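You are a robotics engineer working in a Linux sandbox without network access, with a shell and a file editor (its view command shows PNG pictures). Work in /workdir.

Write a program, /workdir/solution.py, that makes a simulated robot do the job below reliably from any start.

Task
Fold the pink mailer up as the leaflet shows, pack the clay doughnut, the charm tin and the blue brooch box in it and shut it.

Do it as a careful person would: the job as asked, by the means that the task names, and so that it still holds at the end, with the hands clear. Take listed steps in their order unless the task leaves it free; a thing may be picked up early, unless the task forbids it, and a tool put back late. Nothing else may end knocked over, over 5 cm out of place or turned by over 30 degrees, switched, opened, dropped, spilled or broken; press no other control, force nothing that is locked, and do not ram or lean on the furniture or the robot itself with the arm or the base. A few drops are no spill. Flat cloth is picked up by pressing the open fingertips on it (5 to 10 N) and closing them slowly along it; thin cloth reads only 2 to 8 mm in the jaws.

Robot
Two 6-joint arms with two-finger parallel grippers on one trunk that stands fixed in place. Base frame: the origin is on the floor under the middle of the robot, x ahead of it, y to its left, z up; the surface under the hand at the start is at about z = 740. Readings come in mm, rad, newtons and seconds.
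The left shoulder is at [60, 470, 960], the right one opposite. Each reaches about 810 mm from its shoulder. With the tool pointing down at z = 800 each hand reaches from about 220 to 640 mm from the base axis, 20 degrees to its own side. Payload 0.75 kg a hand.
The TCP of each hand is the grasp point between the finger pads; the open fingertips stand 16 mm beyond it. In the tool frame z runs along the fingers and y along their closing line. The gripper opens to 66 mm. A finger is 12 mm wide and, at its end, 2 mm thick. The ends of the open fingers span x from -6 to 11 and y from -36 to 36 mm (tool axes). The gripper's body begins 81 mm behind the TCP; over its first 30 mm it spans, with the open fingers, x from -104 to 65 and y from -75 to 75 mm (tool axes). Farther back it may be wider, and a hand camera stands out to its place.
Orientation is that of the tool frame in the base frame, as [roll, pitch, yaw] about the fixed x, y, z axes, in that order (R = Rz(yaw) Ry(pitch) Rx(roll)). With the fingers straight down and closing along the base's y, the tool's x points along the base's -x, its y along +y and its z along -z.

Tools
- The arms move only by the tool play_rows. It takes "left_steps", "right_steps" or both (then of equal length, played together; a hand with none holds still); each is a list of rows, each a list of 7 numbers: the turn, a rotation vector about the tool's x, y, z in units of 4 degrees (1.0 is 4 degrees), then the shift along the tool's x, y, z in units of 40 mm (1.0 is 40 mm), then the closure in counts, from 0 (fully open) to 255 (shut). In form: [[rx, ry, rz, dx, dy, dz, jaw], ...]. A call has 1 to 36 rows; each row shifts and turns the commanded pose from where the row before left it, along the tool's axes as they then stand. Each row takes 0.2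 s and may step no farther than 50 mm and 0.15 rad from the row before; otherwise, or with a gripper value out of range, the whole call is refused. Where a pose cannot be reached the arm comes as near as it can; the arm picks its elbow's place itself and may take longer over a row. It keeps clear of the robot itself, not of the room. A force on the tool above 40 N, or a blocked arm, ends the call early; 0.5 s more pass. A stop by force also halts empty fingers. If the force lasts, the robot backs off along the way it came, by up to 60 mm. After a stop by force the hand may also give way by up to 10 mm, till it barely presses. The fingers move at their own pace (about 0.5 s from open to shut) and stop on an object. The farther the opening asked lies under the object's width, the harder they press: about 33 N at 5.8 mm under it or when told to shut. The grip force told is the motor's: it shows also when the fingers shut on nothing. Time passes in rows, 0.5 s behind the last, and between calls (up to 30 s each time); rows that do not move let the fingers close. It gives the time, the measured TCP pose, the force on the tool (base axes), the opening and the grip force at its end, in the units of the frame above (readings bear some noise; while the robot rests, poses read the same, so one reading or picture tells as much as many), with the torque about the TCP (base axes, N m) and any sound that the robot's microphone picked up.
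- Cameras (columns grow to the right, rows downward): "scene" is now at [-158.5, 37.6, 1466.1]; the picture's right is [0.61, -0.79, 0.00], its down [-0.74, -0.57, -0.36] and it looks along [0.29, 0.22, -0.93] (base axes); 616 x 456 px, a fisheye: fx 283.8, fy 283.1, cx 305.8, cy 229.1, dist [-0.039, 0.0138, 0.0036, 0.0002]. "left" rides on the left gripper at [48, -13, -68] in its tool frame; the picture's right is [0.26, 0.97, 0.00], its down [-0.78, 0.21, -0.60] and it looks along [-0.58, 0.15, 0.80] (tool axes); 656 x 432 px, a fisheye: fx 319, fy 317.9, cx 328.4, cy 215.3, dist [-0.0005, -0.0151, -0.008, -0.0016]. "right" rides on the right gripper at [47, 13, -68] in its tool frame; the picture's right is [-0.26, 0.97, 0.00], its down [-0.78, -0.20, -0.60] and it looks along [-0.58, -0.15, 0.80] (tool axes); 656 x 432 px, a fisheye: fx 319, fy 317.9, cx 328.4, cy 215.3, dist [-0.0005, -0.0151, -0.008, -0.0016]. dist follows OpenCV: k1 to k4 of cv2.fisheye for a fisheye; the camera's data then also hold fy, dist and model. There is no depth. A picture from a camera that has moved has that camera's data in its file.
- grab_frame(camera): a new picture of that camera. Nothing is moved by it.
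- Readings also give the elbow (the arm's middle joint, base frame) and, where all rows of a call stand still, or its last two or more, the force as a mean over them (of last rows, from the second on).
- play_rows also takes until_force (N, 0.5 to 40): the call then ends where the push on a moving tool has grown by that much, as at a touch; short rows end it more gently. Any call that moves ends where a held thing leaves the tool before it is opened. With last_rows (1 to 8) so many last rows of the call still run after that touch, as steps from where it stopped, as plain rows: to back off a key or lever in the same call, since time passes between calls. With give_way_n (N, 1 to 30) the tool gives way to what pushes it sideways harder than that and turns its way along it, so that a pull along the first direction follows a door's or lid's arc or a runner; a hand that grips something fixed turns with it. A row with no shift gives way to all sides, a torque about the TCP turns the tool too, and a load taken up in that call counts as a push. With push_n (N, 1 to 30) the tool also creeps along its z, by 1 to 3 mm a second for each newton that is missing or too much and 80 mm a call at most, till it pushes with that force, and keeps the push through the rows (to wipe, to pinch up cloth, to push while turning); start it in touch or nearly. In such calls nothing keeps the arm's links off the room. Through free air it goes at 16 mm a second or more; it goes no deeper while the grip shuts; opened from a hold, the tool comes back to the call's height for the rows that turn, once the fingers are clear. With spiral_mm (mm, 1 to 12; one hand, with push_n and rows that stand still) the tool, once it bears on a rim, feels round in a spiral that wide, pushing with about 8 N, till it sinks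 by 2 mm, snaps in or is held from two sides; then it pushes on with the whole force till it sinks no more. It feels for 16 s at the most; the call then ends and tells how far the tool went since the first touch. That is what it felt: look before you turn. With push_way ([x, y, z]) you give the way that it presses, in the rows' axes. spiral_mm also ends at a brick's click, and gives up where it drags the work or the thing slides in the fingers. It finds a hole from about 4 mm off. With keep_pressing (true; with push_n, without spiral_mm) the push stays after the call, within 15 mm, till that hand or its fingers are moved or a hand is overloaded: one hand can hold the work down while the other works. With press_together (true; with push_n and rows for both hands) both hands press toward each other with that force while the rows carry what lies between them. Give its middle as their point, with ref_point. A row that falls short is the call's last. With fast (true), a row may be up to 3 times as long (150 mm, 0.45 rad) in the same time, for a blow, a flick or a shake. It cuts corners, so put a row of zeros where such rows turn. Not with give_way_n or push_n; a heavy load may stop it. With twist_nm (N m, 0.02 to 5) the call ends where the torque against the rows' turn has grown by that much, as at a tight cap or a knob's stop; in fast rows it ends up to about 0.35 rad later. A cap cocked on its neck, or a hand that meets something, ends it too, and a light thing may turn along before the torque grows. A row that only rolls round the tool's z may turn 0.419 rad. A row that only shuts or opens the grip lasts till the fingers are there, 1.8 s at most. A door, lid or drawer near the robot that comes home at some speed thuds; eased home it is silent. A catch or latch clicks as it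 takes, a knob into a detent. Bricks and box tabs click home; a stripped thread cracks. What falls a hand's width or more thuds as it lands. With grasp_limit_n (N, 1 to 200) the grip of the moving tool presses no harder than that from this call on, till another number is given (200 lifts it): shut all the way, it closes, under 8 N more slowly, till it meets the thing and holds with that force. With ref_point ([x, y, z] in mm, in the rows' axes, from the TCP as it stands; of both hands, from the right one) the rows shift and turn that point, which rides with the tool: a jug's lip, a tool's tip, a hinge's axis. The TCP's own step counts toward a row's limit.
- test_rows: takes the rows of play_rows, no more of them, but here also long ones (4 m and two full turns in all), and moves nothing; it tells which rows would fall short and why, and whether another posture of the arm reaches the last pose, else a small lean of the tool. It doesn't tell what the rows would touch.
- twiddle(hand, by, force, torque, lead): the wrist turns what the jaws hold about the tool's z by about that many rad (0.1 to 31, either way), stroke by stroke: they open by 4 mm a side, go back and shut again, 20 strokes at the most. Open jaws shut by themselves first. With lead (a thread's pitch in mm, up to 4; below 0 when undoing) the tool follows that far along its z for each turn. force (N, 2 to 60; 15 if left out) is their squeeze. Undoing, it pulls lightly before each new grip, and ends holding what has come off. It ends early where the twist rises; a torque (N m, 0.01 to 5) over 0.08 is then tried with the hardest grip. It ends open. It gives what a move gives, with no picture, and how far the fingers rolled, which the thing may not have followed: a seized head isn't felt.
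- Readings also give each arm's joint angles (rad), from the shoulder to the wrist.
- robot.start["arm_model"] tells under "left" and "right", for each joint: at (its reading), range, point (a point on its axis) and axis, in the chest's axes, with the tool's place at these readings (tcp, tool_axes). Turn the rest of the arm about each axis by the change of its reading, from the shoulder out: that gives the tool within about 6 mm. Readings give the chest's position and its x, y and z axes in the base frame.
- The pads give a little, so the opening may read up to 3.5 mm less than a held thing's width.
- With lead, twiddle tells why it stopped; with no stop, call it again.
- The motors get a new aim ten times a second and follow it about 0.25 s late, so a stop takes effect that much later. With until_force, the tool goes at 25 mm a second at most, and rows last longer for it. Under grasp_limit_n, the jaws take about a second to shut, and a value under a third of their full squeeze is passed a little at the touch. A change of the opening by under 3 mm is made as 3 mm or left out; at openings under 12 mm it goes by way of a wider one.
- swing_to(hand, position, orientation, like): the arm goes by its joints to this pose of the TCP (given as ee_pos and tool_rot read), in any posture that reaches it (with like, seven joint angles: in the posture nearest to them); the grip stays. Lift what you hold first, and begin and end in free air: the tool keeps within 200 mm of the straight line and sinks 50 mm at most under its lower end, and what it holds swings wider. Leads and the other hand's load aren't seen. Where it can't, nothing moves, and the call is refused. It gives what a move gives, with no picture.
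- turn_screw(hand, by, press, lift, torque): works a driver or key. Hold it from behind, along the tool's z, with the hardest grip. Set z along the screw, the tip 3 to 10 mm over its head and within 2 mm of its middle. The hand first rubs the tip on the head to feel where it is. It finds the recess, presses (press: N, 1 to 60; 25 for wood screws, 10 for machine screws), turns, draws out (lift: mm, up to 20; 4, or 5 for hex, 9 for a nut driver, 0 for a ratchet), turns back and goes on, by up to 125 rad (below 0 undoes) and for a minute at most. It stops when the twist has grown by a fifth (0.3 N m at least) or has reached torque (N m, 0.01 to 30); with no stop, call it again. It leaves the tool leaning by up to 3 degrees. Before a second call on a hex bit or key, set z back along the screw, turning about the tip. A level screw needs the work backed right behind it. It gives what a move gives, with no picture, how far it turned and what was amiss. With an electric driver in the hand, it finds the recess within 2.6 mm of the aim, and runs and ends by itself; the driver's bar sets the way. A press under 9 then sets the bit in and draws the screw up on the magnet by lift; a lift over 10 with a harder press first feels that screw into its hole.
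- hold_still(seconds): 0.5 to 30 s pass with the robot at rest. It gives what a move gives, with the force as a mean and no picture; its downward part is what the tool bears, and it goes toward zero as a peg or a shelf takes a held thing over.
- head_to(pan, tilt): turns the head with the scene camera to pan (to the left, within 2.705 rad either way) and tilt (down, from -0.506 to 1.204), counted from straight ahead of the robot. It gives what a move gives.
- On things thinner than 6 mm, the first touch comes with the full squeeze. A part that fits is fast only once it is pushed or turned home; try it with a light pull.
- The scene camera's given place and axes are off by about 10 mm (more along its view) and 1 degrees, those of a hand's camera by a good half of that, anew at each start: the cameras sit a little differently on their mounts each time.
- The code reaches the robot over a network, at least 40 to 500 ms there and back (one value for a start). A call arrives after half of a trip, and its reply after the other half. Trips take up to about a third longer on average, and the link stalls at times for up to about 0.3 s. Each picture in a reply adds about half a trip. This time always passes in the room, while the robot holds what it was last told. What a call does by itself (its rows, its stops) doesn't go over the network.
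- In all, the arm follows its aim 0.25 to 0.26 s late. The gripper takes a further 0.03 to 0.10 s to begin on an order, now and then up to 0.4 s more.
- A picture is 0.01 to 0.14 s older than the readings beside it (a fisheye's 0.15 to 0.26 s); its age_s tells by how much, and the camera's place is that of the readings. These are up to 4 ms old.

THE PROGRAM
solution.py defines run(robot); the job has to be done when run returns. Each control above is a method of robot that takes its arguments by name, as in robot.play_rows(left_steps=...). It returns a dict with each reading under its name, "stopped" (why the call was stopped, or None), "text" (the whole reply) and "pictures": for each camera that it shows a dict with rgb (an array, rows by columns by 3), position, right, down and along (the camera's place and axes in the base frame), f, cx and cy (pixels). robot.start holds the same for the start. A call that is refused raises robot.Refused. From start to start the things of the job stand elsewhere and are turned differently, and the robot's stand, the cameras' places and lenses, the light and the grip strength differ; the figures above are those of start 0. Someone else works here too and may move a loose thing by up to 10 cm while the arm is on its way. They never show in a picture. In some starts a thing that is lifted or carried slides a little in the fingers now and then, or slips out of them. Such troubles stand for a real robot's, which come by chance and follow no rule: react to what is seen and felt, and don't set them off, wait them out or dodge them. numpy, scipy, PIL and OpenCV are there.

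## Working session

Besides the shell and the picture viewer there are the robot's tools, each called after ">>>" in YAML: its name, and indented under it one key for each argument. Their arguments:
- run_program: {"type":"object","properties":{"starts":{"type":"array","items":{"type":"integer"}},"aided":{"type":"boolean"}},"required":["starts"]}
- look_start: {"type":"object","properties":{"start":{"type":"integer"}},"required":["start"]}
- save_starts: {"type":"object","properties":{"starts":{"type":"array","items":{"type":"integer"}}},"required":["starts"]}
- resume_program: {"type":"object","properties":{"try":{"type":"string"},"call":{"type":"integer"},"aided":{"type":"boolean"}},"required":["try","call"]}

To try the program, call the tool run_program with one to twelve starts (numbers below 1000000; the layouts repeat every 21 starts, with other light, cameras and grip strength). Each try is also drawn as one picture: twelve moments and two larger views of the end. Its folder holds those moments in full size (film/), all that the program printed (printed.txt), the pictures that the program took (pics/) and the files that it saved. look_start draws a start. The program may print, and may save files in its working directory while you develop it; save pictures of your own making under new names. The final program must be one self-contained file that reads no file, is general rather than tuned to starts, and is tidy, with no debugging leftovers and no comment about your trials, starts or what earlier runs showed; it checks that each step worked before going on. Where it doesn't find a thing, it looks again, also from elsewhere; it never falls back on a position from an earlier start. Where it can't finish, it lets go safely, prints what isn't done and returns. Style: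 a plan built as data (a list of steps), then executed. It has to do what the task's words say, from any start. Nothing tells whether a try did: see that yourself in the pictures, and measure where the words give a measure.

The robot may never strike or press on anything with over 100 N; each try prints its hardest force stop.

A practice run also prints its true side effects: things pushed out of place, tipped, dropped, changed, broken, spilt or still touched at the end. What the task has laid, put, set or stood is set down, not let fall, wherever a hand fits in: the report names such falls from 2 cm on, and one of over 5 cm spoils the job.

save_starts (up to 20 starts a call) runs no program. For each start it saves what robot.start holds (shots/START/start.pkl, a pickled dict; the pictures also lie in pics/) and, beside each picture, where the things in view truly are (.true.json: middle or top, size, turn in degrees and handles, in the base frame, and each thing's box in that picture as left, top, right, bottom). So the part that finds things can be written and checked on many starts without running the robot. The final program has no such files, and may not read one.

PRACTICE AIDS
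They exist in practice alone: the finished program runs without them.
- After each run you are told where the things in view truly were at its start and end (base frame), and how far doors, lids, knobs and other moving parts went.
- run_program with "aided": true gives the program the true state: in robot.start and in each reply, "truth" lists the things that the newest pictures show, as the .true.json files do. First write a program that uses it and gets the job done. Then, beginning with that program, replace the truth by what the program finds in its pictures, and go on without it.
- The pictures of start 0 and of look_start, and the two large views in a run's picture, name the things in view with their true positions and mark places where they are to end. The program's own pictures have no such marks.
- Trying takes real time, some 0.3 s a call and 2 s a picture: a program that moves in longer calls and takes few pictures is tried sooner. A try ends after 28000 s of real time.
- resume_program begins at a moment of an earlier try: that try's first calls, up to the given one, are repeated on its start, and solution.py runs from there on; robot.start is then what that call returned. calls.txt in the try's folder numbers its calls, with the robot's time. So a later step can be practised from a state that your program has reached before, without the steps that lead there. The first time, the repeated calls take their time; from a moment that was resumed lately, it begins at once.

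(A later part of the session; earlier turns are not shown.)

```bash
cd /workdir; cat src/a_geom.py src/b_model.py src/c_vision.py
```

```text
import re

import cv2
import numpy as np
from scipy import ndimage
from scipy.optimize import least_squares
from scipy.spatial.transform import Rotation

# ---------------------------------------------------------------- geometry
# Lengths are in mm. A pose is a 4x4 matrix.

TABLE = 740.0
X, Y, Z = np.eye(3)


class Trouble(Exception):
    """A step did not have the effect that it should have."""


def unit(v):
    v = np.asarray(v, float)
    return v / (np.linalg.norm(v, axis=-1, keepdims=True) + 1e-12)


def sin(degrees):
    return np.sin(np.radians(degrees))


def cos(degrees):
    return np.cos(np.radians(degrees))


def turn(vector):
    return cv2.Rodrigues(np.asarray(vector, float))[0]


def turn_of(matrix):
    return Rotation.from_matrix(matrix[:3, :3]).as_rotvec()


def pose(place=(0, 0, 0), axes=np.eye(3)):
    result = np.eye(4)
    result[:3, :3], result[:3, 3] = axes, place
    return result


def inverse(frame):
    return pose(-frame[:3, 3] @ frame[:3, :3], frame[:3, :3].T)


def carry(frame, points):
    return np.asarray(points, float) @ frame[:3, :3].T + frame[:3, 3]


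def nudge(six):
    """A small pose change from three mm and three mrad."""
    return pose(six[:3], turn(six[3:] / 1000))


def nudge_of(frame):
    return np.r_[frame[:3, 3], 1000 * turn_of(frame)]


def on_table(x, y, degrees):
    return pose((x, y, TABLE), turn(Z * np.radians(degrees)))


def heading(frame):
    return np.degrees(np.arctan2(frame[1, 0], frame[0, 0]))


# ---------------------------------------------------------------- arm kinematics

SIDE = {"left": 1, "right": -1}
OTHER = {"left": "right", "right": "left"}
ELBOW = np.array([59.55, 0, 300.0])
FOREARM, HAND = 300.0, 199.8
TIP = np.array([2.8, 0, 15.4])
OPEN = 66.0
DECK_EDGE, DECK_TOP = 180.0, 840.0


def shoulder(hand):
    return np.array([60, 470 * SIDE[hand], 960.0])


def chain(hand, q):
    """The pose of the TCP, and a point on and the direction of each joint's axis."""
    frames = [np.eye(3)]
    for axis, angle in zip((Z, Y, Y, Z, Y, Z), q):
        frames.append(frames[-1] @ turn(axis * angle))
    root = shoulder(hand)
    elbow = root + frames[2] @ ELBOW
    wrist = elbow + frames[3][:, 2] * FOREARM
    axes = np.array([f @ a for f, a in zip(frames, (Z, Y, Y, Z, Y, Z))])
    return pose(wrist + frames[6][:, 2] * HAND, frames[6]), np.array([root, root, elbow] + [wrist] * 3), axes


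def forward(hand, q):
    return chain(hand, q)[0]


def joints(hand, tcp, bow=1):
    """The joint angles for a pose, with the wrist bent forward (bow 1) or backward (bow -1)."""
    wrist = carry(tcp, -HAND * Z) - shoulder(hand)
    upper, bend = np.linalg.norm(ELBOW), np.arctan2(ELBOW[0], ELBOW[2])
    span = min(np.linalg.norm(wrist), upper + FOREARM - 1)
    waist = np.arctan2(wrist[1], wrist[0])
    lift = np.arccos((upper ** 2 + span ** 2 - FOREARM ** 2) / (2 * upper * span))
    lean = np.arctan2(np.hypot(*wrist[:2]), wrist[2]) - lift - bend
    elbow = np.arccos((span ** 2 - upper ** 2 - FOREARM ** 2) / (2 * upper * FOREARM)) + bend
    w = (turn(Z * waist) @ turn(Y * (lean + elbow))).T @ tcp[:3, :3]
    return np.array([waist, lean, elbow, np.arctan2(bow * w[1, 2], bow * w[0, 2]),
                     bow * np.arccos(np.clip(w[2, 2], -1, 1)), np.arctan2(bow * w[2, 1], -bow * w[2, 0])])


def hand_parts(opening):
    """The corners of the blocks that make up a hand, in the tool's frame."""
    def block(near, far):
        return np.array([(x, y, z) for xs, ys, z in (near, far) for x in xs for y in ys], float)

    parts = [block((xs, (-half, half), zs[0]), (xs, (-half, half), zs[1])) for xs, half, zs in (
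        ((-25, 25), 75, (-81, -105)), ((-108, -25), 25, (-100, -145)),
        ((38, 65), 22, (-62, -95)), ((-32, 32), 32, (-105, -HAND)))]
    tip, knuckle = ((-2.2, 7.8), (0, 1.8), 15.4), ((-21, 21), (5, 26), -38)
    for finger in block(tip, knuckle), block(((-21, 30), (5, 26), -38), ((-28, 28), (5, 27), -81)):
        parts += [(finger + Y * opening / 2) * (1, s, 1) for s in (1, -1)]
    return parts


def hand_points(opening):
    """Points along the edges of those blocks."""
    edges = [(a, a | bit) for a in range(8) for bit in (1, 2, 4) if not a & bit]
    return np.concatenate([np.linspace(part[a], part[b], 6) for part in hand_parts(opening) for a, b in edges])


OPEN_HAND = hand_points(OPEN)


def leeway(hand, tip, bow=1):
    """How far, in mm, a pose of the fingertips is from the robot's deck and from the arm's limits."""
    tcp = tip @ pose(-TIP)
    q, points = joints(hand, tcp, bow), carry(tcp, OPEN_HAND)
    return min(np.maximum(points[:, 0] - DECK_EDGE, points[:, 2] - DECK_TOP).min(),
               600 - np.linalg.norm(carry(tcp, -HAND * Z) - shoulder(hand)),
               300 * (1.2 - q[1]), 300 * (3.05 - q[2]), 80 * (3 - abs(q[3])), 80 * (3 - abs(q[5])),
               150 * (abs(q[4]) - 0.08), 150 * (2.15 - q[4]), 150 * (q[4] + 1.8))


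# ---------------------------------------------------------------- the mailer's die-cut
# Mailer frame: origin under the middle of the floor, x toward the lid, y to the left.

CARD = 3.0
FRONT, SIDEWALL, HEIGHT, LID, TUCK = 56.5, 88.3, 53.0, 109.7, 219.1
EAR_CREASE, WING_CREASE = 85.0, 77.0


def mirrored(half):
    return half + [(x, -y) for x, y in reversed(half)]


def die_cut():
    """Each panel's parent, a point on and the axis of its crease, and its flat outline."""
    panels = {
        "floor": (None, None, None, mirrored([(-FRONT, SIDEWALL), (FRONT, SIDEWALL)])),
        "front": ("floor", (-FRONT, 0), Y,
                  mirrored([(-99.5, 5), (-109.5, 12.2), (-109.5, EAR_CREASE), (-FRONT, EAR_CREASE)])),
        "back": ("floor", (FRONT, 0), -Y, mirrored([(FRONT, EAR_CREASE), (LID, EAR_CREASE)])),
        "lid": ("back", (LID, 0), -Y, mirrored([(LID, WING_CREASE), (TUCK, WING_CREASE)])),
        "tuck": ("lid", (TUCK, 0), -Y,
                 mirrored([(TUCK, 72.7), (247, 72.5), (254.2, 70.2), (260.1, 65.6), (264, 60), (266.6, 52.9)])),
    }
    ear = [(60.5, EAR_CREASE), (60.5, 134), (64, 137.7), (92.2, 137.7), (106.2, 112.2), (107.8, EAR_CREASE)]
    wing = [(113, WING_CREASE), (114.9, 87.3), (123.2, 98.3), (137.6, 109.7), (159.3, 121.2), (198.1, 121.1),
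            (213.4, WING_CREASE)]
    for hand, s in SIDE.items():
        for name, parent, crease, outline in (
                ("front ear", "front", EAR_CREASE, [(-x, y) for x, y in reversed(ear)]),
                ("back ear", "back", EAR_CREASE, ear),
                ("wing", "lid", WING_CREASE, wing),
                ("outer", "floor", SIDEWALL, [(-58, SIDEWALL), (-58, 141.2), (58, 141.2), (58, SIDEWALL)]),
                ("top", hand + " outer", 141.2, [(-54.5, 141.2), (-54, 148.2), (54, 148.2), (54.5, 141.2)]),
                ("inner", hand + " top", 148.2, [(-54, 148.2), (-51, 199.9), (51, 199.9), (54, 148.2)])):
            panels[hand + " " + name] = (parent, (0, s * crease), s * X, [(x, s * y) for x, y in outline][::s])
    return {name: (*rest, np.array(outline, float)) for name, (*rest, outline) in panels.items()}


PANELS = die_cut()
CREASES = [name for name in PANELS if name != "floor"]


def panel_frames(folds):
    """What carries each panel from the flat blank to its place, for crease angles in degrees."""
    frames = {"floor": np.eye(4)}
    for name in CREASES:
        parent, point, axis, _ = PANELS[name]
        pivot, axes = np.array([*point, CARD / 2]), turn(axis * np.radians(folds.get(name, 0.0)))
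        frames[name] = frames[parent] @ pose(pivot - axes @ pivot, axes)
    return frames


def within(outline, points):
    a, b = outline, np.roll(outline, -1, 0)
    x, y = points[..., 0, None], points[..., 1, None]
    crossing = a[:, 0] + (y - a[:, 1]) * (b[:, 0] - a[:, 0]) / (b[:, 1] - a[:, 1] + 1e-9)
    return (((a[:, 1] > y) != (b[:, 1] > y)) & (x < crossing)).sum(-1) % 2 == 1


def rim_points(name, spacing=2.5):
    """Points along a panel's outline, their outward normals, and whether the card is cut there."""
    outline = PANELS[name][3]
    points, normals = [], []
    for a, b in zip(outline, np.roll(outline, -1, 0)):
        along = unit(b - a)
        for t in np.arange(3, np.linalg.norm(b - a) - 2.9, spacing):
            points.append(a + t * along)
            normals.append((-along[1], along[0]))
    points, normals = np.array(points), np.array(normals)
    cut = ~np.any([within(other[3], points + normals) for other in PANELS.values()], axis=0)
    keep = ~((np.abs(points[:, 1]) > 199) & (np.abs(np.abs(points[:, 0]) - 30) < 13))
    flat = np.zeros((keep.sum(), 1))
    return np.hstack([points[keep], flat + CARD]), np.hstack([normals[keep], flat]), cut[keep]


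RIMS = {name: rim_points(name) for name in PANELS}


def blank_rim():
    """The points of the flat blank's outline that have bare table beside them."""
    points, normals, _ = (np.concatenate(part) for part in zip(*RIMS.values()))
    free = ~np.any([within(panel[3], (points + 7 * normals)[:, :2]) for panel in PANELS.values()], axis=0)
    free &= (points[:, 0] > -90) | (np.abs(points[:, 1]) > 14)
    return points[free], normals[free]


# ---------------------------------------------------------------- pictures

class Picture:
    """A fisheye picture with its lens model."""

    def __init__(self, data):
        self.rgb = cv2.GaussianBlur(np.asarray(data["rgb"], np.float32), (0, 0), 0.8)
        self.focal = np.array([data["f"], data["fy"]])
        self.centre = np.array([data["cx"], data["cy"]])
        self.dist = np.r_[np.asarray(data["dist"])[::-1], 1]
        u, _, v = np.linalg.svd(np.c_[data["right"], data["down"], data["along"]])
        self.told = pose(data["position"], u @ v)

    def project(self, eye, points):
        p = carry(inverse(eye), points)
        radius = np.hypot(p[..., 0], p[..., 1]) + 1e-9
        angle = np.arctan2(radius, p[..., 2])
        bent = angle * np.polyval(self.dist, np.minimum(angle, 1.3) ** 2)
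        return self.centre + self.focal * p[..., :2] * (bent / radius)[..., None]

    def rays(self, eye, pixels):
        p = (np.asarray(pixels, float) - self.centre) / self.focal
        bent = angle = np.linalg.norm(p, axis=-1, keepdims=True) + 1e-9
        for _ in range(8):
            angle = bent / np.polyval(self.dist, np.minimum(angle, 1.3) ** 2)
        return np.concatenate([np.sin(angle) * p / bent, np.cos(angle)], -1) @ eye[:3, :3].T

    def sample(self, pixels):
        return cv2.remap(self.rgb, pixels.astype(np.float32), None, cv2.INTER_LINEAR)

    def across(self, eye, points, tangents, outward):
        """Where edge points lie in the picture, and the picture's direction across the edge."""
        pixels = self.project(eye, points)
        across = unit((self.project(eye, points + 0.5 * tangents) - pixels)[:, ::-1] * (1, -1))
        sign = ((self.project(eye, points + 0.5 * outward) - pixels) * across).sum(1)
        return pixels, across * np.where(sign < 0, -1, 1)[:, None]


def rose(rgb):
    """How far a colour leans to magenta; about zero for wood and for all greys."""
    return rgb @ np.array([0.67, -1, 0.33], np.float32)


def pinkness(rgb):
    return rose(rgb) / (rgb.max(-1) + 1)


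def find_blank_edges(picture, eye, points, normals, reach):
    pixels, across = picture.across(eye, points, np.cross(Z, normals), normals)
    steps = np.arange(-reach - 4, reach + 4.01, 0.5)
    strip = picture.sample(pixels[:, None] + across[:, None] * steps[:, None])
    pink, light, tint = pinkness(strip), strip.max(-1), rose(strip)
    lit = light > 0.4 * np.percentile(light, 90)
    if lit.sum() < 100:
        return np.zeros(len(points), bool), pixels, across
    low, high = np.percentile(pink[lit], [15, 85])
    middle = (low + high) / 2
    fall = np.maximum(tint[:, 7:-9] - tint[:, 9:-7], 0)
    rated = fall * (lit[:, :-16] & lit[:, 16:] & (pink[:, :-16] > middle + 0.02) & (pink[:, 16:] < middle - 0.02))
    weight = fall ** 2 * (np.abs(np.arange(fall.shape[1]) - rated.argmax(1)[:, None]) <= 3)
    shift = (weight * steps[8:-8]).sum(1) / (weight.sum(1) + 1e-9)
    return rated.max(1) > 3, pixels + across * shift[:, None], across


def sight_blank(picture, eye, reaches):
    """The camera's pose over the flat blank and its covariance, from a guess; None if it isn't seen."""
    points, normals = blank_rim()
    for reach in reaches:
        seen, pixels, across = find_blank_edges(picture, eye, points, normals, reach)
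        if seen.sum() < 60:
            return None

        def misses(six):
            miss = (picture.project(eye @ nudge(six), points[seen]) - pixels[seen]) * across[seen]
            return np.r_[miss.sum(1), six * reach * np.repeat([0.005, 0.001], 3)]

        fit = least_squares(misses, np.zeros(6), loss="cauchy", f_scale=reach / 6, x_scale=np.repeat([1, 5], 3))
        eye = eye @ nudge(fit.x)
    if (np.abs(fit.fun) < 0.7).mean() < 0.75:
        return None
    return eye, 0.5 * np.linalg.inv(fit.jac.T @ fit.jac)


def finger_outline(opening):
    """Points on the open fingers' outline as the hand's camera sees it: place, tangent, outward."""
    rows = []
    for start, tangent, outward, lengths in (
            ((-2.2, 0.07, 15.4), (-0.355, 0.098, -1), (-1, -1, 0), np.arange(3, 52, 3)),
            ((-2.2, 0.07, 15.4), (1, 0, 0), (0, -1, 1), np.arange(2.5, 8, 1.25)),
            ((7.8, 1.77, 15.4), (0.198, 0.444, -1), (1, 1, 0), np.arange(3, 34, 2))):
        for flip in ((1, 1, 1), (1, -1, 1)):
            rows += [np.array([start + n * np.array(tangent) + Y * opening / 2, tangent, outward]) * flip
                     for n in lengths]
    return np.moveaxis(np.array(rows), 1, 0)


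def find_finger_edges(picture, mount, opening, reach):
    points, tangents, outward = finger_outline(opening)
    pixels, across = picture.across(mount, points, tangents, outward)
    steps = np.arange(-reach - 0.5, reach + 0.6, 0.5)
    light = picture.sample(pixels[:, None] + across[:, None] * steps[:, None]).max(-1)
    rise = np.maximum(light[:, 2:] - light[:, :-2], 0)
    weight = rise ** 2 * (np.abs(np.arange(rise.shape[1]) - rise.argmax(1)[:, None]) <= 3)
    shift = (weight * steps[1:-1]).sum(1) / (weight.sum(1) + 1e-9)
    seen = rise.max(1) > 12
    return points[seen], (pixels + across * shift[:, None])[seen], across[seen]


def plan_view(picture, eye, height, cell):
    """The picture laid onto the level plane at that height, and each cell's place."""
    x, y = np.meshgrid(np.arange(60, 820, cell), np.arange(-520, 640, cell), indexing="ij")
    places = np.stack([x, y, np.full(x.shape, TABLE + height)], -1)
    return picture.sample(picture.project(eye, places)), places


def search_blank(picture, eye, cell=4.0):
    """Match the blank's shape at all places and angles in the pink parts of a picture."""
    view, places = plan_view(picture, eye, CARD, cell)
    lit = view.max(-1) > 0.55 * np.percentile(view.max(-1), 70)
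    pink = pinkness(view)
    evidence = (np.clip((pink - np.median(pink[lit]) - 0.08) / 0.05, -1, 1) * lit).astype(np.float32)
    half = int(280 / cell)
    evidence = np.pad(evidence, half)
    best = (-np.inf, None)
    for degrees in range(-180, 180, 3):
        shape = np.zeros((2 * half + 1,) * 2, np.float32)
        for *_, outline in PANELS.values():
            corners = outline @ turn(Z * np.radians(degrees))[:2, :2].T / cell + half
            cv2.fillPoly(shape, [np.round(corners[:, ::-1]).astype(np.int32)], 1)
        score = cv2.matchTemplate(evidence, shape, cv2.TM_CCORR) / shape.sum()
        peak = np.unravel_index(score.argmax(), score.shape)
        if score[peak] > best[0]:
            best = (score[peak], on_table(*places[peak][:2], degrees))
    return best[1] if best[0] > 0.35 else None
```

```bash
cd /workdir; cat src/d_rig.py src/e_job.py
```

```text
# ---------------------------------------------------------------- moving the soft arms

STIFFNESS = np.array([48.0, 265, 227, 78, 37, 10.4])            # N m per rad
SAG = np.array([0, 3.6, 1.5, 5, 6, 0]) / 1000                   # rad that a joint sinks per N m of weight
FRICTION = np.array([2.8, 5, 5, 3, 4, 3]) / 1000                # rad by which an unloaded joint trails
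FRICTION_GROWTH = np.array([0, 0.28, 0.15, 0, 0, 0])            # per N m of weight
CALIBRATION_SPREAD = np.array([10, 10, 10, 40, 40, 50, 5, 5, 2, 9, 8, 11, 10, 10, 10.0])


class Aim:
    """Where the fingertips are to be: their pose, the opening, and the force that they exert."""

    def __init__(self, tip, opening=None, force=(0, 0, 0)):
        self.tip, self.opening, self.force = tip, opening, np.asarray(force, float)


class Arm:
    """One arm: its calibration, and the commands that make up for its friction and softness."""

    def __init__(self, hand, start):
        self.hand, self.bow = hand, 1
        self.calibration = np.zeros(15)     # joint offsets, shift of the base, nudge of the camera
        self.trail = np.zeros(6)            # the way that each joint last moved, from -1 to 1
        self.habits = np.c_[np.zeros(6), FRICTION]      # each joint's offset and friction, learnt on the way
        self.doubt = np.array([np.diag([0.008, 0.15 * f]) ** 2 for f in FRICTION])
        self.read(start)
        self.told_mount = inverse(self.reading) @ Picture(start["pictures"][hand]).told
        self.aim = Aim(self.tip, OPEN)
        self.command = self.reading

    def read(self, reply):
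        axes = Rotation.from_euler("xyz", reply[self.hand + "_tool_rot"]).as_matrix()
        self.reading = pose(reply[self.hand + "_ee_pos"], axes)
        self.motors = joints(self.hand, self.reading, self.bow)
        self.opening = reply[self.hand + "_grip_width"]
        self.force = np.array(reply[self.hand + "_wrist_force"])

    def tool(self, motors, calibration):
        return pose(calibration[6:9]) @ forward(self.hand, motors + calibration[:6] / 1000)

    def mount(self, calibration):
        return pose(calibration[9:12]) @ self.told_mount @ nudge(np.r_[0, 0, 0, calibration[12:]])

    @property
    def tip(self):
        return self.tool(self.motors, self.calibration) @ pose(TIP)

    @property
    def eye(self):
        return self.tool(self.motors, self.calibration) @ self.mount(self.calibration)

    @property
    def miss(self):
        return self.tip[:3, 3] - self.aim.tip[:3, 3]

    def motors_for(self, tip):
        tcp = pose(-self.calibration[6:9]) @ tip @ pose(-TIP)
        return joints(self.hand, tcp, self.bow) - self.calibration[:6] / 1000

    def leg(self, a, b):
        """The straight way from aim a to aim b, rolling the way that the wrist allows: its length and turn too."""
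        za, zb = a.tip[:3, 2], b.tip[:3, 2]
        swing = unit(np.cross(za, zb)) * np.arccos(np.clip(za @ zb, -1, 1))
        roll = turn_of((turn(swing) @ a.tip[:3, :3]).T @ b.tip[:3, :3])[2]
        wrist = (self.motors_for(b.tip) - self.motors_for(a.tip))[5]
        roll += 2 * np.pi * np.round((wrist - roll) / (2 * np.pi))
        shift = b.tip[:3, 3] - a.tip[:3, 3]

        def part(t):
            tip = pose(a.tip[:3, 3] + t * shift, turn(t * swing) @ a.tip[:3, :3] @ turn(Z * t * roll))
            return Aim(tip, b.opening, a.force + t * (b.force - a.force))

        return part, np.linalg.norm(shift), np.hypot(np.linalg.norm(swing), roll)

    def curve(self, a, b):
        """Like leg, but with every joint turning evenly."""
        first, last = self.motors_for(a.tip), self.motors_for(b.tip)

        def part(t):
            return Aim(self.tool(first + t * (last - first), self.calibration) @ pose(TIP), b.opening)

        tips = [part(t).tip for t in np.linspace(0, 1, 9)]
        steps = [inverse(one) @ other for one, other in zip(tips, tips[1:])]
        return (part, 8 * max(np.linalg.norm(step[:3, 3]) for step in steps),
                max(8 * max(np.linalg.norm(turn_of(step)) for step in steps), np.abs(last - first).max() / 2))

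    def row(self, aim, motors_before):
        """The row that takes the fingertips to the aim, and the motors' angles there."""
        motors = self.motors_for(aim.tip)
        self.trail = np.clip(self.trail + (motors - motors_before) / 0.0015, -1, 1)
        tcp, points, axes = chain(self.hand, motors)
        torque = np.cross(axes, carry(tcp, TIP) - points) @ aim.force / 1000
        load, terms = self.lag_terms(motors)
        wanted = forward(self.hand, motors - SAG * load + (terms * self.habits).sum(1) + torque / STIFFNESS)
        step = inverse(self.command) @ wanted
        rotation, shift = turn_of(step), step[:3, 3]
        rotation = rotation * min(1, 0.148 / (np.linalg.norm(rotation) + 1e-9))
        shift = shift * min(1, 49 / (np.linalg.norm(shift) + 1e-9))
        self.command, self.aim = self.command @ pose(shift, turn(rotation)), aim
        jaw = int(round(255 * np.clip(1 - aim.opening / OPEN, 0, 1)))
        return [*map(float, np.degrees(rotation) / 4), *map(float, shift / 40), jaw], motors

    def lag_terms(self, motors):
        """The arm's weight on each joint, and the factors of its offset and its friction."""
        tcp, points, axes = chain(self.hand, motors)
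        links = ((7.8, points[1:3].mean(0), 2), (7.4, points[2:4].mean(0), 3), (7.4, points[3] + 85 * tcp[:3, 2], 6))
        load = -sum(weight * np.cross(axes, middle - points)[:, 2] * (np.arange(6) < borne_by)
                    for weight, middle, borne_by in links) / 1000
        return load, np.c_[np.ones(6), self.trail * (1 + FRICTION_GROWTH * np.abs(load))]

    def learn(self):
        """One step of a Kalman filter for each joint, after a move that ended in free air."""
        motors = self.motors_for(self.aim.tip)
        _, terms = self.lag_terms(motors)
        self.doubt[:, 0, 0] += 0.0009 ** 2
        spread = np.einsum("jab,jb->ja", self.doubt, terms)
        noise = np.where(np.abs(self.trail) > 0.99, 0.0028, 0.02)
        gain = spread / ((spread * terms).sum(1) + noise ** 2)[:, None]
        self.habits += gain * np.clip(motors - self.motors, -0.02, 0.02)[:, None]
        self.doubt -= gain[:, :, None] * spread[:, None]


class Rig:
    """Both arms and the cameras."""

    def __init__(self, robot):
        self.robot = robot
        self.arms = {hand: Arm(hand, robot.start) for hand in SIDE}
        self.heard = ""

    def take(self, reply):
        for arm in self.arms.values():
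            arm.read(reply)
        if reply["stopped"]:
            for arm in self.arms.values():
                arm.command = arm.reading
            if "left the tool" not in reply["stopped"]:
                for arm in self.arms.values():
                    arm.aim = Aim(arm.tip, arm.aim.opening)
                raise Trouble("a move was stopped: " + reply["stopped"])
        return reply

    def swing(self, hand, tip, bow=None):
        """Go by the joints to a pose, which also makes the commanded pose known."""
        arm = self.arms[hand]
        arm.bow = bow or arm.bow
        motors = arm.motors_for(tip)
        tcp = forward(hand, motors)
        like = np.insert(motors * np.where([1, 0, 0, 1, 0, 1], -SIDE[hand], 1), 2, 0)
        self.take(self.robot.swing_to(hand=hand, position=tcp[:3, 3].tolist(), like=like.tolist(),
                                      orientation=Rotation.from_matrix(tcp[:3, :3]).as_euler("xyz").tolist()))
        arm.command, arm.aim, arm.trail = tcp, Aim(arm.tip, arm.aim.opening), np.zeros(6)

    def move(self, ways, speed=150.0, free=True, curved=False, **options):
        """Take each hand through its aims, in step with the other, at speed mm per second."""
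        ways = {hand: [self.arms[hand].aim] + (way if isinstance(way, list) else [way]) for hand, way in ways.items()}
        aims = {hand: [] for hand in ways}
        last = max(map(len, ways.values())) - 1
        for index in range(1, last + 1):
            legs = {}
            for hand, way in ways.items():
                a, b = way[min(index, len(way)) - 1], way[min(index, len(way) - 1)]
                b.opening = a.opening if b.opening is None else b.opening
                legs[hand] = (Arm.curve if curved else Arm.leg)(self.arms[hand], a, b)
            count = max(int(np.ceil(max(1, length / (0.2 * speed), angle / 0.125))) for _, length, angle in legs.values())
            stages = list(np.arange(1, count + 1) / count)
            if index == last and max(length for _, length, _ in legs.values()) > 5 * count:
                stages.insert(-1, 1 - 0.25 / count)
            for hand, (part, _, _) in legs.items():
                aims[hand] += [part(t) for t in stages]
        self.play(aims, **options)
        if free:
            for hand in aims:
                self.arms[hand].learn()

    def play(self, aims, **options):
        """Play one row for each aim. Card that swings out of the jaws stops a call; the rest is then played anew."""
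        total, done, interrupted = len(next(iter(aims.values()))), 0, False
        while done < total:
            batch, steps = range(done, min(done + 36, total)), {}
            for hand in SIDE if interrupted else aims:
                arm, rows = self.arms[hand], []
                motors = arm.motors if total == 1 or interrupted else arm.motors_for(arm.aim.tip)
                for n in batch:
                    row, motors = arm.row(aims[hand][n] if hand in aims else arm.aim, motors)
                    rows.append(row)
                steps[hand + "_steps"] = rows
            reply = self.take(self.robot.play_rows(**steps, **options))
            if "out of reach" in reply["text"]:
                for hand in aims:
                    self.swing(hand, pose(5 * Z) @ self.arms[hand].tip)
                raise Trouble("a pose was out of reach")
            interrupted = bool(reply["stopped"])
            row = re.search(r"row (\d+)", reply["stopped"] or "")
            done += int(row[1]) - 1 if row else len(batch) - interrupted

    def settle(self, *hands, tolerance=1.2, tries=4):
        """Correct hands in free air until they are where they were sent."""
        for _ in range(tries):
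            off = [hand for hand in hands if np.linalg.norm(self.arms[hand].miss) > tolerance]
            if not off:
                return
            self.move({hand: self.arms[hand].aim for hand in off})

    def picture(self, camera):
        return Picture(self.robot.grab_frame(camera=camera)["pictures"][camera])

    def rest(self, seconds=0.5):
        self.take(self.robot.hold_still(seconds=seconds))


# ---------------------------------------------------------------- calibration on the flat blank

class Survey:
    """Finds the arms' joint offsets and the cameras' mounts from sightings of the flat blank."""

    def __init__(self, arms, place):
        self.arms = arms
        self.places = [place]
        self.sightings, self.finger_pictures, self.fingers = [], {}, {}

    def add(self, hand, picture):
        arm = self.arms[hand]
        sighting = sight_blank(picture, inverse(self.places[-1]) @ arm.eye, (50, 35, 22, 14, 8, 5, 3))
        if sighting is None:
            return False
        eye, covariance = sighting
        weight = np.linalg.cholesky(np.linalg.inv(covariance + np.diag([0.09] * 3 + [2.5] * 3))).T
        self.sightings.append((hand, arm.motors, len(self.places) - 1, inverse(eye), weight))
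        if arm.opening > OPEN - 3:
            self.finger_pictures[hand] = picture, arm.opening
        return True

    def add_fingers(self):
        for reach in (12, 4):
            for hand, (picture, opening) in self.finger_pictures.items():
                arm = self.arms[hand]
                self.fingers[hand] = picture, *find_finger_edges(picture, arm.mount(arm.calibration), opening, reach)
            self.solve()

    def solve(self):
        def unpack(v):
            return dict(zip(SIDE, v[:30].reshape(2, 15))), [on_table(*place) for place in v[30:].reshape(-1, 3)]

        def misses(v):
            calibrations, places = unpack(v)
            parts = [c / CALIBRATION_SPREAD for c in calibrations.values()] + [(v - guess)[30:] / 100]
            for hand, motors, index, seen, weight in self.sightings:
                arm, c = self.arms[hand], calibrations[hand]
                parts.append(weight @ nudge_of(seen @ inverse(places[index]) @ arm.tool(motors, c) @ arm.mount(c)))
            for hand, (picture, points, pixels, across) in self.fingers.items():
                mount = self.arms[hand].mount(calibrations[hand])
                parts.append(((picture.project(mount, points) - pixels) * across).sum(1) / 2)
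            return np.concatenate(parts)

        guess = np.concatenate([arm.calibration for arm in self.arms.values()]
                               + [[*place[:2, 3], heading(place)] for place in self.places])
        fit = least_squares(misses, guess, loss="soft_l1", f_scale=3, x_scale="jac", max_nfev=15)
        calibrations, self.places = unpack(fit.x)
        for hand, arm in self.arms.items():
            motors = arm.motors_for(arm.aim.tip)
            arm.calibration = calibrations[hand]
            arm.aim.tip = arm.tool(motors, arm.calibration) @ pose(TIP)
        return np.sqrt(np.mean(fit.fun ** 2))


# ---------------------------------------------------------------- the job

WORKPLACE = on_table(320, 0, 0)


def attitude(hand, lean=0.0, toward=0.0, roll=0.0, pitch=0.0):
    """Tool axes, given for the left hand and mirrored for the right one.

    With no lean and roll the fingers point down and close along y, the camera on the robot's side.
    They are rolled about the vertical, leant so that they point toward that bearing, then pitched about y.
    """
    s = SIDE[hand]
    tilt = turn(np.radians(lean) * np.array([sin(s * toward), -cos(s * toward), 0]))
    return turn(Y * np.radians(pitch)) @ tilt @ turn(Z * np.radians(s * roll)) @ np.diag([-1.0, 1, -1])


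def easiest(hand, points, rolls=range(-210, 91, 15), wanted=25.0):
    """The most upright attitude in which a hand has leeway at all these points of the base frame."""
    def rating(axes):
        room = min(leeway(hand, pose(point, attitude(hand, *axes))) for point in points)
        return min(room, wanted) - 0.3 * axes[0] - 0.01 * abs(axes[2] + 60)

    leans = [(0, 0)] + [(lean, toward) for lean in (8, 16, 24, 32, 40) for toward in (-130, -95, -60, -25)]
    return max(((lean, toward, roll) for lean, toward in leans for roll in rolls), key=rating)


class Job:
    def __init__(self, robot):
        self.rig = Rig(robot)
        self.arms = self.rig.arms
        self.place = None
        self.survey = None

    def at(self, hand, point, axes, opening=None, force=(0, 0, 0), finger=0):
        """An aim in the mailer's frame, given for the left hand and mirrored for the right one."""
        flip = np.array([1, SIDE[hand], 1])
        offset = pose(-finger * SIDE[hand] * Y * (opening or 0) / 2)
        tip = self.place @ pose(flip * point, attitude(hand, *axes)) @ offset
        return Aim(tip, opening, self.place[:3, :3] @ (flip * force))

    def park(self):
        for hand in SIDE:
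            self.rig.swing(hand, pose((260, 400 * SIDE[hand], 1000), attitude(hand, roll=-40)))

    def find_blank(self):
        self.rig.take(self.rig.robot.head_to(pan=0.0, tilt=0.85))
        picture = self.rig.picture("scene")
        self.place = search_blank(picture, picture.told)
        if self.place is None:
            raise Trouble("the flat mailer is not in sight")
        self.survey = Survey(self.arms, self.place)

    def sight(self, *hands):
        self.rig.rest()
        seen = [self.survey.add(hand, self.rig.picture(hand)) for hand in hands]
        self.survey.solve()
        self.place = self.survey.places[-1]
        return all(seen)
```

```bash
cd /workdir; cat dev/dbg.py build.py r.sh dev/s1.py dev/h1.py dev/h2.py dev/h3.py
```

```text
# ---- development harness
import pickle, time, base64, zlib, traceback
np.set_printoptions(precision=1, suppress=True, linewidth=220)
LOG=[]; REC=[]
def log(*a): LOG.append(' '.join(str(x) for x in a))
TN={'front wall':'front','back wall':'back','lid':'lid','tuck flap':'tuck'}
for _h in ('left','right'):
    for _a,_b in (('front ear','front ear'),('back ear','back ear'),('lid wing','wing'),('outer wall','outer'),('wall top','top'),('inner wall','inner')): TN[_h+' '+_a]=_h+' '+_b
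def short(n): return n.replace('left ','L').replace('right ','R').replace('front ear','fe').replace('back ear','be').replace('outer','o').replace('inner','i').replace('top','t').replace('wing','w')
def fmt(f,lim=0.6): return ' '.join(f'{short(k)}={f[k]:.0f}' for k in CREASES if k in f and abs(f[k])>lim)
class Spy:
    def __init__(s,robot): s.r=robot; s.start=robot.start; s.Refused=robot.Refused; s.n=0; s.job=None; s.folds={}; s.now={}; s.things={}; s.t=0; s.see(robot.start)
    def see(s,rep):
        s.now={}
        for t in rep.get('truth') or []:
            if 'now' in t: s.now[TN[t['name'][12:]]]=t['now']
            else: s.things[t['name']]=t
        s.folds.update(s.now)
    def state(s):
        m=s.things.get('pink mailer')
        return (f"M{[int(v) for v in m['centre']]}a{m['yaw']+90:.0f}"+(f"t{m['tilt']}" if m['tilt'] else '')+' '+fmt(s.now)) if m else ''
    def __getattr__(s,name):
        def call(**kw):
            rep=getattr(s.r,name)(**kw); s.n+=1; s.see(rep); s.t=rep.get('t',s.t); s.name=name; s.kw=kw; s.rep=rep
            REC.append((s.n,name,kw,rep)); return rep
        return call
_take=Rig.take
def take(self,reply):
    try: _take(self,reply)
    except Trouble as e: log('STOP',self.robot.n,e); raise
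    s=self.robot; o=f'{s.n} t{s.t:.0f}'; B=inverse(s.job.place) if s.job is not None and getattr(s.job,'place',None) is not None else np.eye(4)
    for h,a in self.arms.items():
        if h+'_steps' in s.kw: o+=f" {h[0].upper()}{(B@a.tip)[:3,3]} miss{a.miss} F{a.force.round().astype(int)} w{a.opening:.1f}"
    extra=[l[:220] for l in reply['text'].split('\n') if not l.startswith(('t:','left_','right_','chest','head p','left joints','right joints','truth','stop'))]
    log(o,s.state(),*extra,reply['stopped'] or ''); return reply
Rig.take=take
def dump(job):
    r=job.rig.robot; job.rig.robot=None; b=pickle.dumps(plain(job)); job.rig.robot=r; return b
def plain(o):
    if isinstance(o,Picture): return None
    if isinstance(o,dict): return {k:plain(v) for k,v in o.items()}
    if type(o) in (list,tuple): return type(o)(plain(v) for v in o)
    if type(o).__name__ in globals() and hasattr(o,'__dict__'): return {'__cls':type(o).__name__,**plain(o.__dict__)}
    return o
def unplain(o):
    if isinstance(o,dict):
        d={k:unplain(v) for k,v in o.items() if k!='__cls'}
        if '__cls' not in o: return d
        x=object.__new__(globals()[o['__cls']]); x.__dict__.update(d); return x
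    if type(o) in (list,tuple): return type(o)(unplain(v) for v in o)
    return o
def revive(b):
    job=unplain(pickle.loads(b)); job.arms=job.rig.arms
    for a in job.arms.values(): a.__dict__.setdefault('bow',1)
    if getattr(job,'survey',None): job.survey.arms=job.arms
    return job
MARKS={}
def mark(job,name): n=job.rig.robot.n; job.tfolds=dict(job.rig.robot.folds); MARKS[name]=(n,dump(job)); log(f'== {name} (call {n})')
def run(robot):
    spy=Spy(robot); t0=time.time()
    if STATE:
        spy.n,b=pickle.loads(zlib.decompress(base64.b64decode(STATE))); job=revive(b); job.rig.robot=spy; spy.folds={**getattr(job,'tfolds',{}),**spy.folds}
        for k,v in Job(spy).__dict__.items() if 'left' in robot.start.get('pictures',{}) and 'right' in robot.start['pictures'] else (): job.__dict__.setdefault(k,v)
    else: job=Job(spy)
    spy.job=job
    try: script(job)
    except Exception: log(traceback.format_exc())
    mark(job,'end'); log('real',round(time.time()-t0),'cpu',round(time.process_time()))
    open('log.txt','w').write('\n'.join(LOG)+'\n'); pickle.dump(MARKS,open('marks.pkl','wb'))
    for n,name,kw,rep in REC:
        for p in rep.get('pictures',{}).values(): p['rgb']=cv2.imencode('.png',np.asarray(p['rgb']))[1]
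    pickle.dump(REC,open('rec.pkl','wb'))
DRY=False
def touching(*a,**k): pass
CEN={'floor':(0,0),'front':(-83,0),'back':(83,0),'lid':(164.5,0),'tuck':(242.3,0)}
for _h,_s in SIDE.items():
    for _n,(_x,_y) in {'wing':(165.6,96.3),'back ear':(81.7,109.6),'front ear':(-81.7,109.6),'outer':(0,115),'top':(0,144.8),'inner':(0,174.2)}.items(): CEN[_h+' '+_n]=(_x,_s*_y)
def true_state(rep,folds=None):
    T={('floor' if t['name']=='pink mailer' else TN.get(t['name'][12:])):t for t in rep.get('truth') or [] if t['name'].startswith('pink')}; T.pop(None,None)
    f=dict(folds or {}); f.update({n:t['now'] for n,t in T.items() if 'now' in t}); F=panel_frames(f)
    ok=lambda n: n=='floor' or (n in T and ok(PANELS[n][0]))
    N=[n for n in T if ok(n)]
    if len(N)<3: return None,f
    a=np.array([carry(F[n],(*CEN[n],1.5))[:2] for n in N]); b=np.array([T[n]['centre'][:2] for n in N])
    ac,bc=a-a.mean(0),b-b.mean(0); t=np.arctan2((ac[:,0]*bc[:,1]-ac[:,1]*bc[:,0]).sum(),(ac*bc).sum())
    return on_table(*(b.mean(0)-turn(Z*t)[:2,:2]@a.mean(0)),np.degrees(t)),f
def tlook(job,*cams):
    if DRY: return
    for c in cams: job.rig.picture(c); REC[-1][2]['eye']=None if c=='scene' else job.arms[c].eye; REC[-1][2]['tips']={h:(a.tip,a.opening) for h,a in job.arms.items()}; REC[-1][2]['toff']=getattr(job,'toff',None)
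    P,f=true_state(job.rig.robot.rep,job.rig.robot.folds)
    if P is None: log('no truth'); return
    if not hasattr(job,'toff'): job.toff=job.place@inverse(P)
    job.place=job.toff@P; log('place',job.place[:2,3],round(heading(job.place),1))
"""build.py script.py [run_dir mark]: dev solution = src/*.py + harness + script (optionally resuming from a mark)."""
import sys,glob,pickle,base64,zlib
s=''.join(open(f).read() for f in sorted(glob.glob('/workdir/src/*.py'))); st=None
if len(sys.argv)>2:
    m=pickle.load(open(sys.argv[2]+'/marks.pkl','rb'))[sys.argv[3]]; st=base64.b64encode(zlib.compress(pickle.dumps(m))).decode(); print('resume at call',m[0])
lib=s+open('/workdir/dev/dbg.py').read()
open('/workdir/dev/lib.py','w').write(lib+'STATE=None\n')
import re
def src(f): return re.sub(r'^#include (\S+)',lambda m:src('/workdir/dev/'+m[1]),open(f).read(),flags=re.M)
open('/workdir/dev/_script.py','w').write(src(sys.argv[1]))
open('/workdir/solution.py','w').write(lib+f'STATE={st!r}\n'+src(sys.argv[1]))
compile(open('/workdir/solution.py').read(),'s','exec')
#!/bin/bash
# r.sh [n]: RES lines of the latest run(s)
n=${1:-$(ls /workdir/runs | tail -1 | cut -c1-3)}
for d in /workdir/runs/${n}*; do echo $d; grep -hE "^RES|Trouble:|Error|^==|^STOP|click|sound" $d/log.txt | sed -E 's/^RES //; s/ +/ /g; s/\[ /[/g; s/(M\[[^ ]* [^ ]* [^ ]*).*/\1/' | cut -c1-170; done
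def slide(job,goal,spots):
    rig=job.rig; start=job.place
    ps=[on_table(*(start[:2,3]+t*(goal-start)[:2,3]),heading(start)+t*(heading(goal)-heading(start))) for t in np.linspace(0,1.1,7)]
    ax={h:easiest(h,[carry(p,(*spots[h],3)) for p in ps[::3]]) for h in SIDE}; log(ax)
    def A(h,place,z,f=(0,0,0)): return Aim(pose(carry(place,(*spots[h],z+3*sin(ax[h][0]))),attitude(h,*ax[h])),0,f)
    rig.move({h:A(h,start,90) for h in SIDE},200,curved=True)
    rig.move({h:A(h,start,18) for h in SIDE})
    rig.move({h:[A(h,start,4),A(h,start,4,(0,0,-4))] for h in SIDE},30,False)
    def drag(h,a,b): return 2.0*unit(carry(b,(*spots[h],0))-carry(a,(*spots[h],0)))-4*Z
    rig.move({h:[A(h,b,4,drag(h,a,b)) for a,b in zip(ps,ps[1:])] for h in SIDE},50,False)
    rig.move({h:[A(h,ps[-1],4),A(h,ps[-1],50)] for h in SIDE},50)
    job.place=goal
def setup(job,goal=on_table(372,0,0)):
    rig=job.rig
    job.park(); job.find_blank(); log(job.place[:3,3],heading(job.place))
    for h in SIDE:
        for p,a in (((20,70,190),(0,0,-60)),((0,80,110),(25,-100,-150)),((60,60,110),(25,-130,-20)),((30,90,90),(30,-10,-90))):
            y=np.clip(job.place[1,3]*SIDE[h]+p[1],30,400)*SIDE[h]
            rig.move({h:Aim(pose((max(job.place[0,3],300)+p[0],y,TABLE+p[2]),attitude(h,*a)),OPEN)},200,curved=True)
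            log(job.sight(h),job.arms[h].calibration,job.place[:3,3],heading(job.place))
        rig.move({h:Aim(pose((300,(400 if h=='left' else 100)*SIDE[h],930),attitude(h,0,0,-60)))},200,curved=True)
    job.survey.add_fingers(); job.place=job.survey.places[-1]
    def view(p,a):
        rig.move({h:Aim(pose((p[0],p[1]*SIDE[h],TABLE+p[2]),attitude(h,*a)),OPEN) for h in SIDE},200,curved=True)
        log(job.sight(*SIDE),job.place[:3,3],heading(job.place),job.survey.solve())
    for k in range(3):
        slide(job,goal,{'left':(30,120),'right':(30,-150)})
        job.survey.places.append(job.place); view((370,150,150),(10,-90,-90))
        if np.linalg.norm((job.place-goal)[:2,3])<10 and abs(heading(job.place)-heading(goal))<4: break
    view((350,150,70),(45,-95,0))
    rig.move({'left':job.at('left',(30,150,100),(35,-80,-60))},curved=True); rig.swing('left',job.at('left',(30,150,100),(35,-80,-60)).tip,-1); rig.move({'left':job.at('left',(30,130,80),(45,-100,-80))}); log(job.sight('left'),job.survey.solve())
    rig.swing('left',job.at('left',(30,150,100),(35,-80,-60)).tip,1)
    for h in SIDE: log('cal',job.arms[h].calibration)
    rig.picture('scene'); rig.rest()
    mark(job,'flat')
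#include s1.py
def res(job,h,tag,*names,fi=1):
    S=job.rig.robot; a=job.arms[h]
    log('RES',h[0],tag,[round(S.folds.get(n if n in PANELS else h+' '+n,-99),1) for n in names],tipat(job,h,fi),a.miss,S.state()[:22])
def tipat(job,h,fi=1):
    a=job.arms[h]; return (inverse(job.place)@a.tip@pose(Y*a.aim.opening/2*SIDE[h]*fi))[:3,3]*(1,SIDE[h],1)
def hold(job,o,p,ao=(45,-100,-100),F=14,op=60):
    rig=job.rig
    rig.move({o:job.at(o,(*p,80),ao,op)},curved=True); rig.move({o:job.at(o,(*p,25),ao,op)})
    rig.move({o:[job.at(o,(*p,7),ao),job.at(o,(*p,7),ao,force=(0,0,-F))]},25,False)
def AA(job,h,x0,roll=0):
    return lambda y,z,f=(0,0,0),lean=14,x=x0,op=66: job.at(h,(x,y,z),(lean,-90,roll),op,f,1 if roll==0 else -1)
def touch(job,h,A,e,push,far=True):
    rig=job.rig
    if far: rig.move({h:A(e+8,60)},curved=True)
    rig.move({h:A(e+8,12)}); rig.settle(h,tolerance=2.5)
    rig.move({h:[A(e+5,0),A(e+5,0,(0,0,-1.5))]},25,False)
    rig.move({h:[A(e,0,(0,-1,-1)),A(e,0,(0,-push,-0.5))]},12,False)
#include h1.py
def pick(job,h,x0,c,r,top,N,wait=1,tries=3,need=8):
    rig=job.rig; A=AA(job,h,x0); e=c+r
    for k in range(tries):
        rig.move({h:A(e+12,50)},curved=k==0); rig.move({h:A(e+7,12)}); tlook(job,h); rig.move({h:A(e+6,9)}); rig.settle(h,tolerance=2.5)
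        rig.move({h:[A(e+5,0),A(e+5,0,(0,0,-1))]+[A(e,z,(0,-3.5,0)) for z in np.linspace(0,2.4,7)]},20,False)
        _,y0,z0=tipat(job,h) if not DRY else (0,e,1)
        def E(z,p=3.5,lean=14,r=r,c=y0-r):
            a=np.degrees(np.arcsin(z/r)); return A(c+r*cos(a),1.3+z,(0,-p*cos(a),-p*sin(a)+min(z/20,1)),lean)
        rig.move({h:[E(1.6),E(2.2)]+[E(z) for z in np.linspace(0,top,2+int(top/5))[1:]]},30,False); res(job,h,f'top{top} y0 {y0:.1f} z0 {z0:.1f}',*N)
        rig.rest(wait)
        rig.move({h:[E(z) for z in np.linspace(top,6,2+int((top-6)/5))[1:]]+[E(6,1.5),E(6,0),A(y0+9,7)]},30,False); res(job,h,'   out',*N)
        rig.move({h:[A(y0+6,0,lean=18),A(y0+5,0,(0,0,-1),18)]+[A(y0-1,z,(0,-3.5,0),18) for z in np.linspace(0,2.4,7)]},20,False); res(job,h,'   in',*N)
        rig.move({h:[E(4,3,25,r-2),E(8,3,35,r-4),E(10,2,48,r-7),E(10,1,58,r-10)]},40,False); res(job,h,'   UP',*N)
        if DRY or sum(job.rig.robot.folds[h+' '+n] for n in N)>need: return
        rig.move({h:A(e+12,14,lean=40)})
    raise Trouble('pick')
def rehold(job,o,p,ao,F,z=25):
    rig=job.rig; a=job.arms[o].aim
    rig.move({o:[Aim(a.tip),Aim(pose((z+5)*Z)@a.tip),job.at(o,(*p,z+7),ao)]},120)
    rig.move({o:[job.at(o,(*p,7),ao),job.at(o,(*p,7),ao,force=(0,0,-F))]},40,False)
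def under_wall(job,h,s,N,hp,ao,F):
    rig=job.rig; o=OTHER[h]; A=AA(job,h,s*80)
    rehold(job,o,(s*40,120),ao,12); tlook(job,h)
    f=(0,-2,0)
    rig.move({h:[A(122,7,f,58,s*85),A(104,7,f,58,s*96),A(90,7,f,58,s*103),A(70,7,f,58,s*104),A(70,7,(0,-0.5,0),58,s*104)]},40,False); res(job,h,'F1 low',*N,o+' outer')
    rehold(job,o,hp,ao,F,35); res(job,h,'held',*N); tlook(job,h,o)
#include h2.py
def raise_wall(job,s,top,hp,ao,F=20,f0={},most=None):
    rig=job.rig; h,o='left','right'; w='front' if s<0 else 'back'; N=(w,w+' ear','lid'); A=AA(job,h,s*80)
    pick(job,h,s*80,85,52.7,28,(w+' ear',))
    under_wall(job,h,s,N,hp,ao,F)
    def W(a,k=1,r=48,y=70):
        f=k*np.interp(a,(0,12,30,55,80,105,155),(0,6,6,4,4,7,12)); p=min(a*1.2,30) if s>0 else min(a,20)
        d=1.5+np.interp(a-p,(0,30,70,90,110,150),(0,4.5,8,8,5,3))
        return job.at(h,(s*(56.5+r*cos(a)+d*sin(a)),y,1.5+r*sin(a)-(d if a>90 else 1.5)*cos(a)),(58,-90,0,-s*p),66,(-s*f*sin(a),0,f*cos(a)),1)
    def H(a): return Aim(job.arms[o].aim.tip,force=(-0.5*W(a).force[0],0,-F))
    for a in np.linspace(20,top,3):
        rig.move({h:[W(a-8),W(a)],o:[H(a-8),H(a)]},40,False); res(job,h,f'wall {a:.0f}',*N)
    touching(job,o,{w:a,**f0},a); touching(job,h,{w:a,w:a,**f0},a)
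    rig.rest(4); res(job,h,'+4',*N)
    rig.move({h:[W(top*0.75,0.5),W(top*0.25,0)],o:H(0)},60,False)
    rig.move({h:A(150,top/5+3,lean=58,x=s*100)})
    rig.move({h:A(170,80,lean=30,x=s*60)}); res(job,h,'rest',*N)
    tlook(job,'left')
def set_wall(job,s,most,a0=None,f0={}):
    rig=job.rig; h='left'; w='front' if s<0 else 'back'; N=(w,w+' ear','lid','wing')
    if not DRY: a0=rig.robot.folds.get(w,a0)
    lo=70 if s<0 else 50
    def G(a,op=0,V=0,r=46,y=73,lean=52,fi=0):
        return job.at(h,(s*(56.5+r*cos(a)),y,1.5+r*sin(a)),(lean,-90,-90,s*(90-np.clip(a,lo,133))),op,(0,0,-V),fi)
    rig.move({h:G(a0+6,36,y=150,r=105)},curved=True); tlook(job,h)
    if not DRY: a0=rig.robot.folds.get(w,a0)
    rig.move({h:G(a0+6,36,y=150,r=105)}); rig.move({h:G(a0+6,36)},80); touching(job,h,{w:a0,**f0},'in'); rig.settle(h,tolerance=2); res(job,h,'around',*N)
    a1=max(a0,lo-4); rig.move({h:[G(a1,20),G(a1),G(a1),G(a1)]},40,False); res(job,h,'grip',*N); tlook(job,h)
    V=lambda a:np.interp(a,(a1,90,135),(3,7,11))
    for a in np.linspace(a1,most,4)[1:]:
        rig.move({h:[G(b,0,V(b)) for b in (a-16,a-8,a)]},40,False); res(job,h,f'twist {a:.0f}',*N)
    touching(job,h,{w:a,**f0},a); rig.rest(10); res(job,h,'+10',*N)
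    rig.move({h:[G(a,0,v) for a,v in ((120,6),(105,3),(90,1),(79,0))]},40,False); res(job,h,'back',*N)
    rig.move({h:[G(79,36),G(79,36),G(79,36,y=150,r=105)]},100,False); res(job,h,'rest',*N)
    tlook(job,'left','scene')
```

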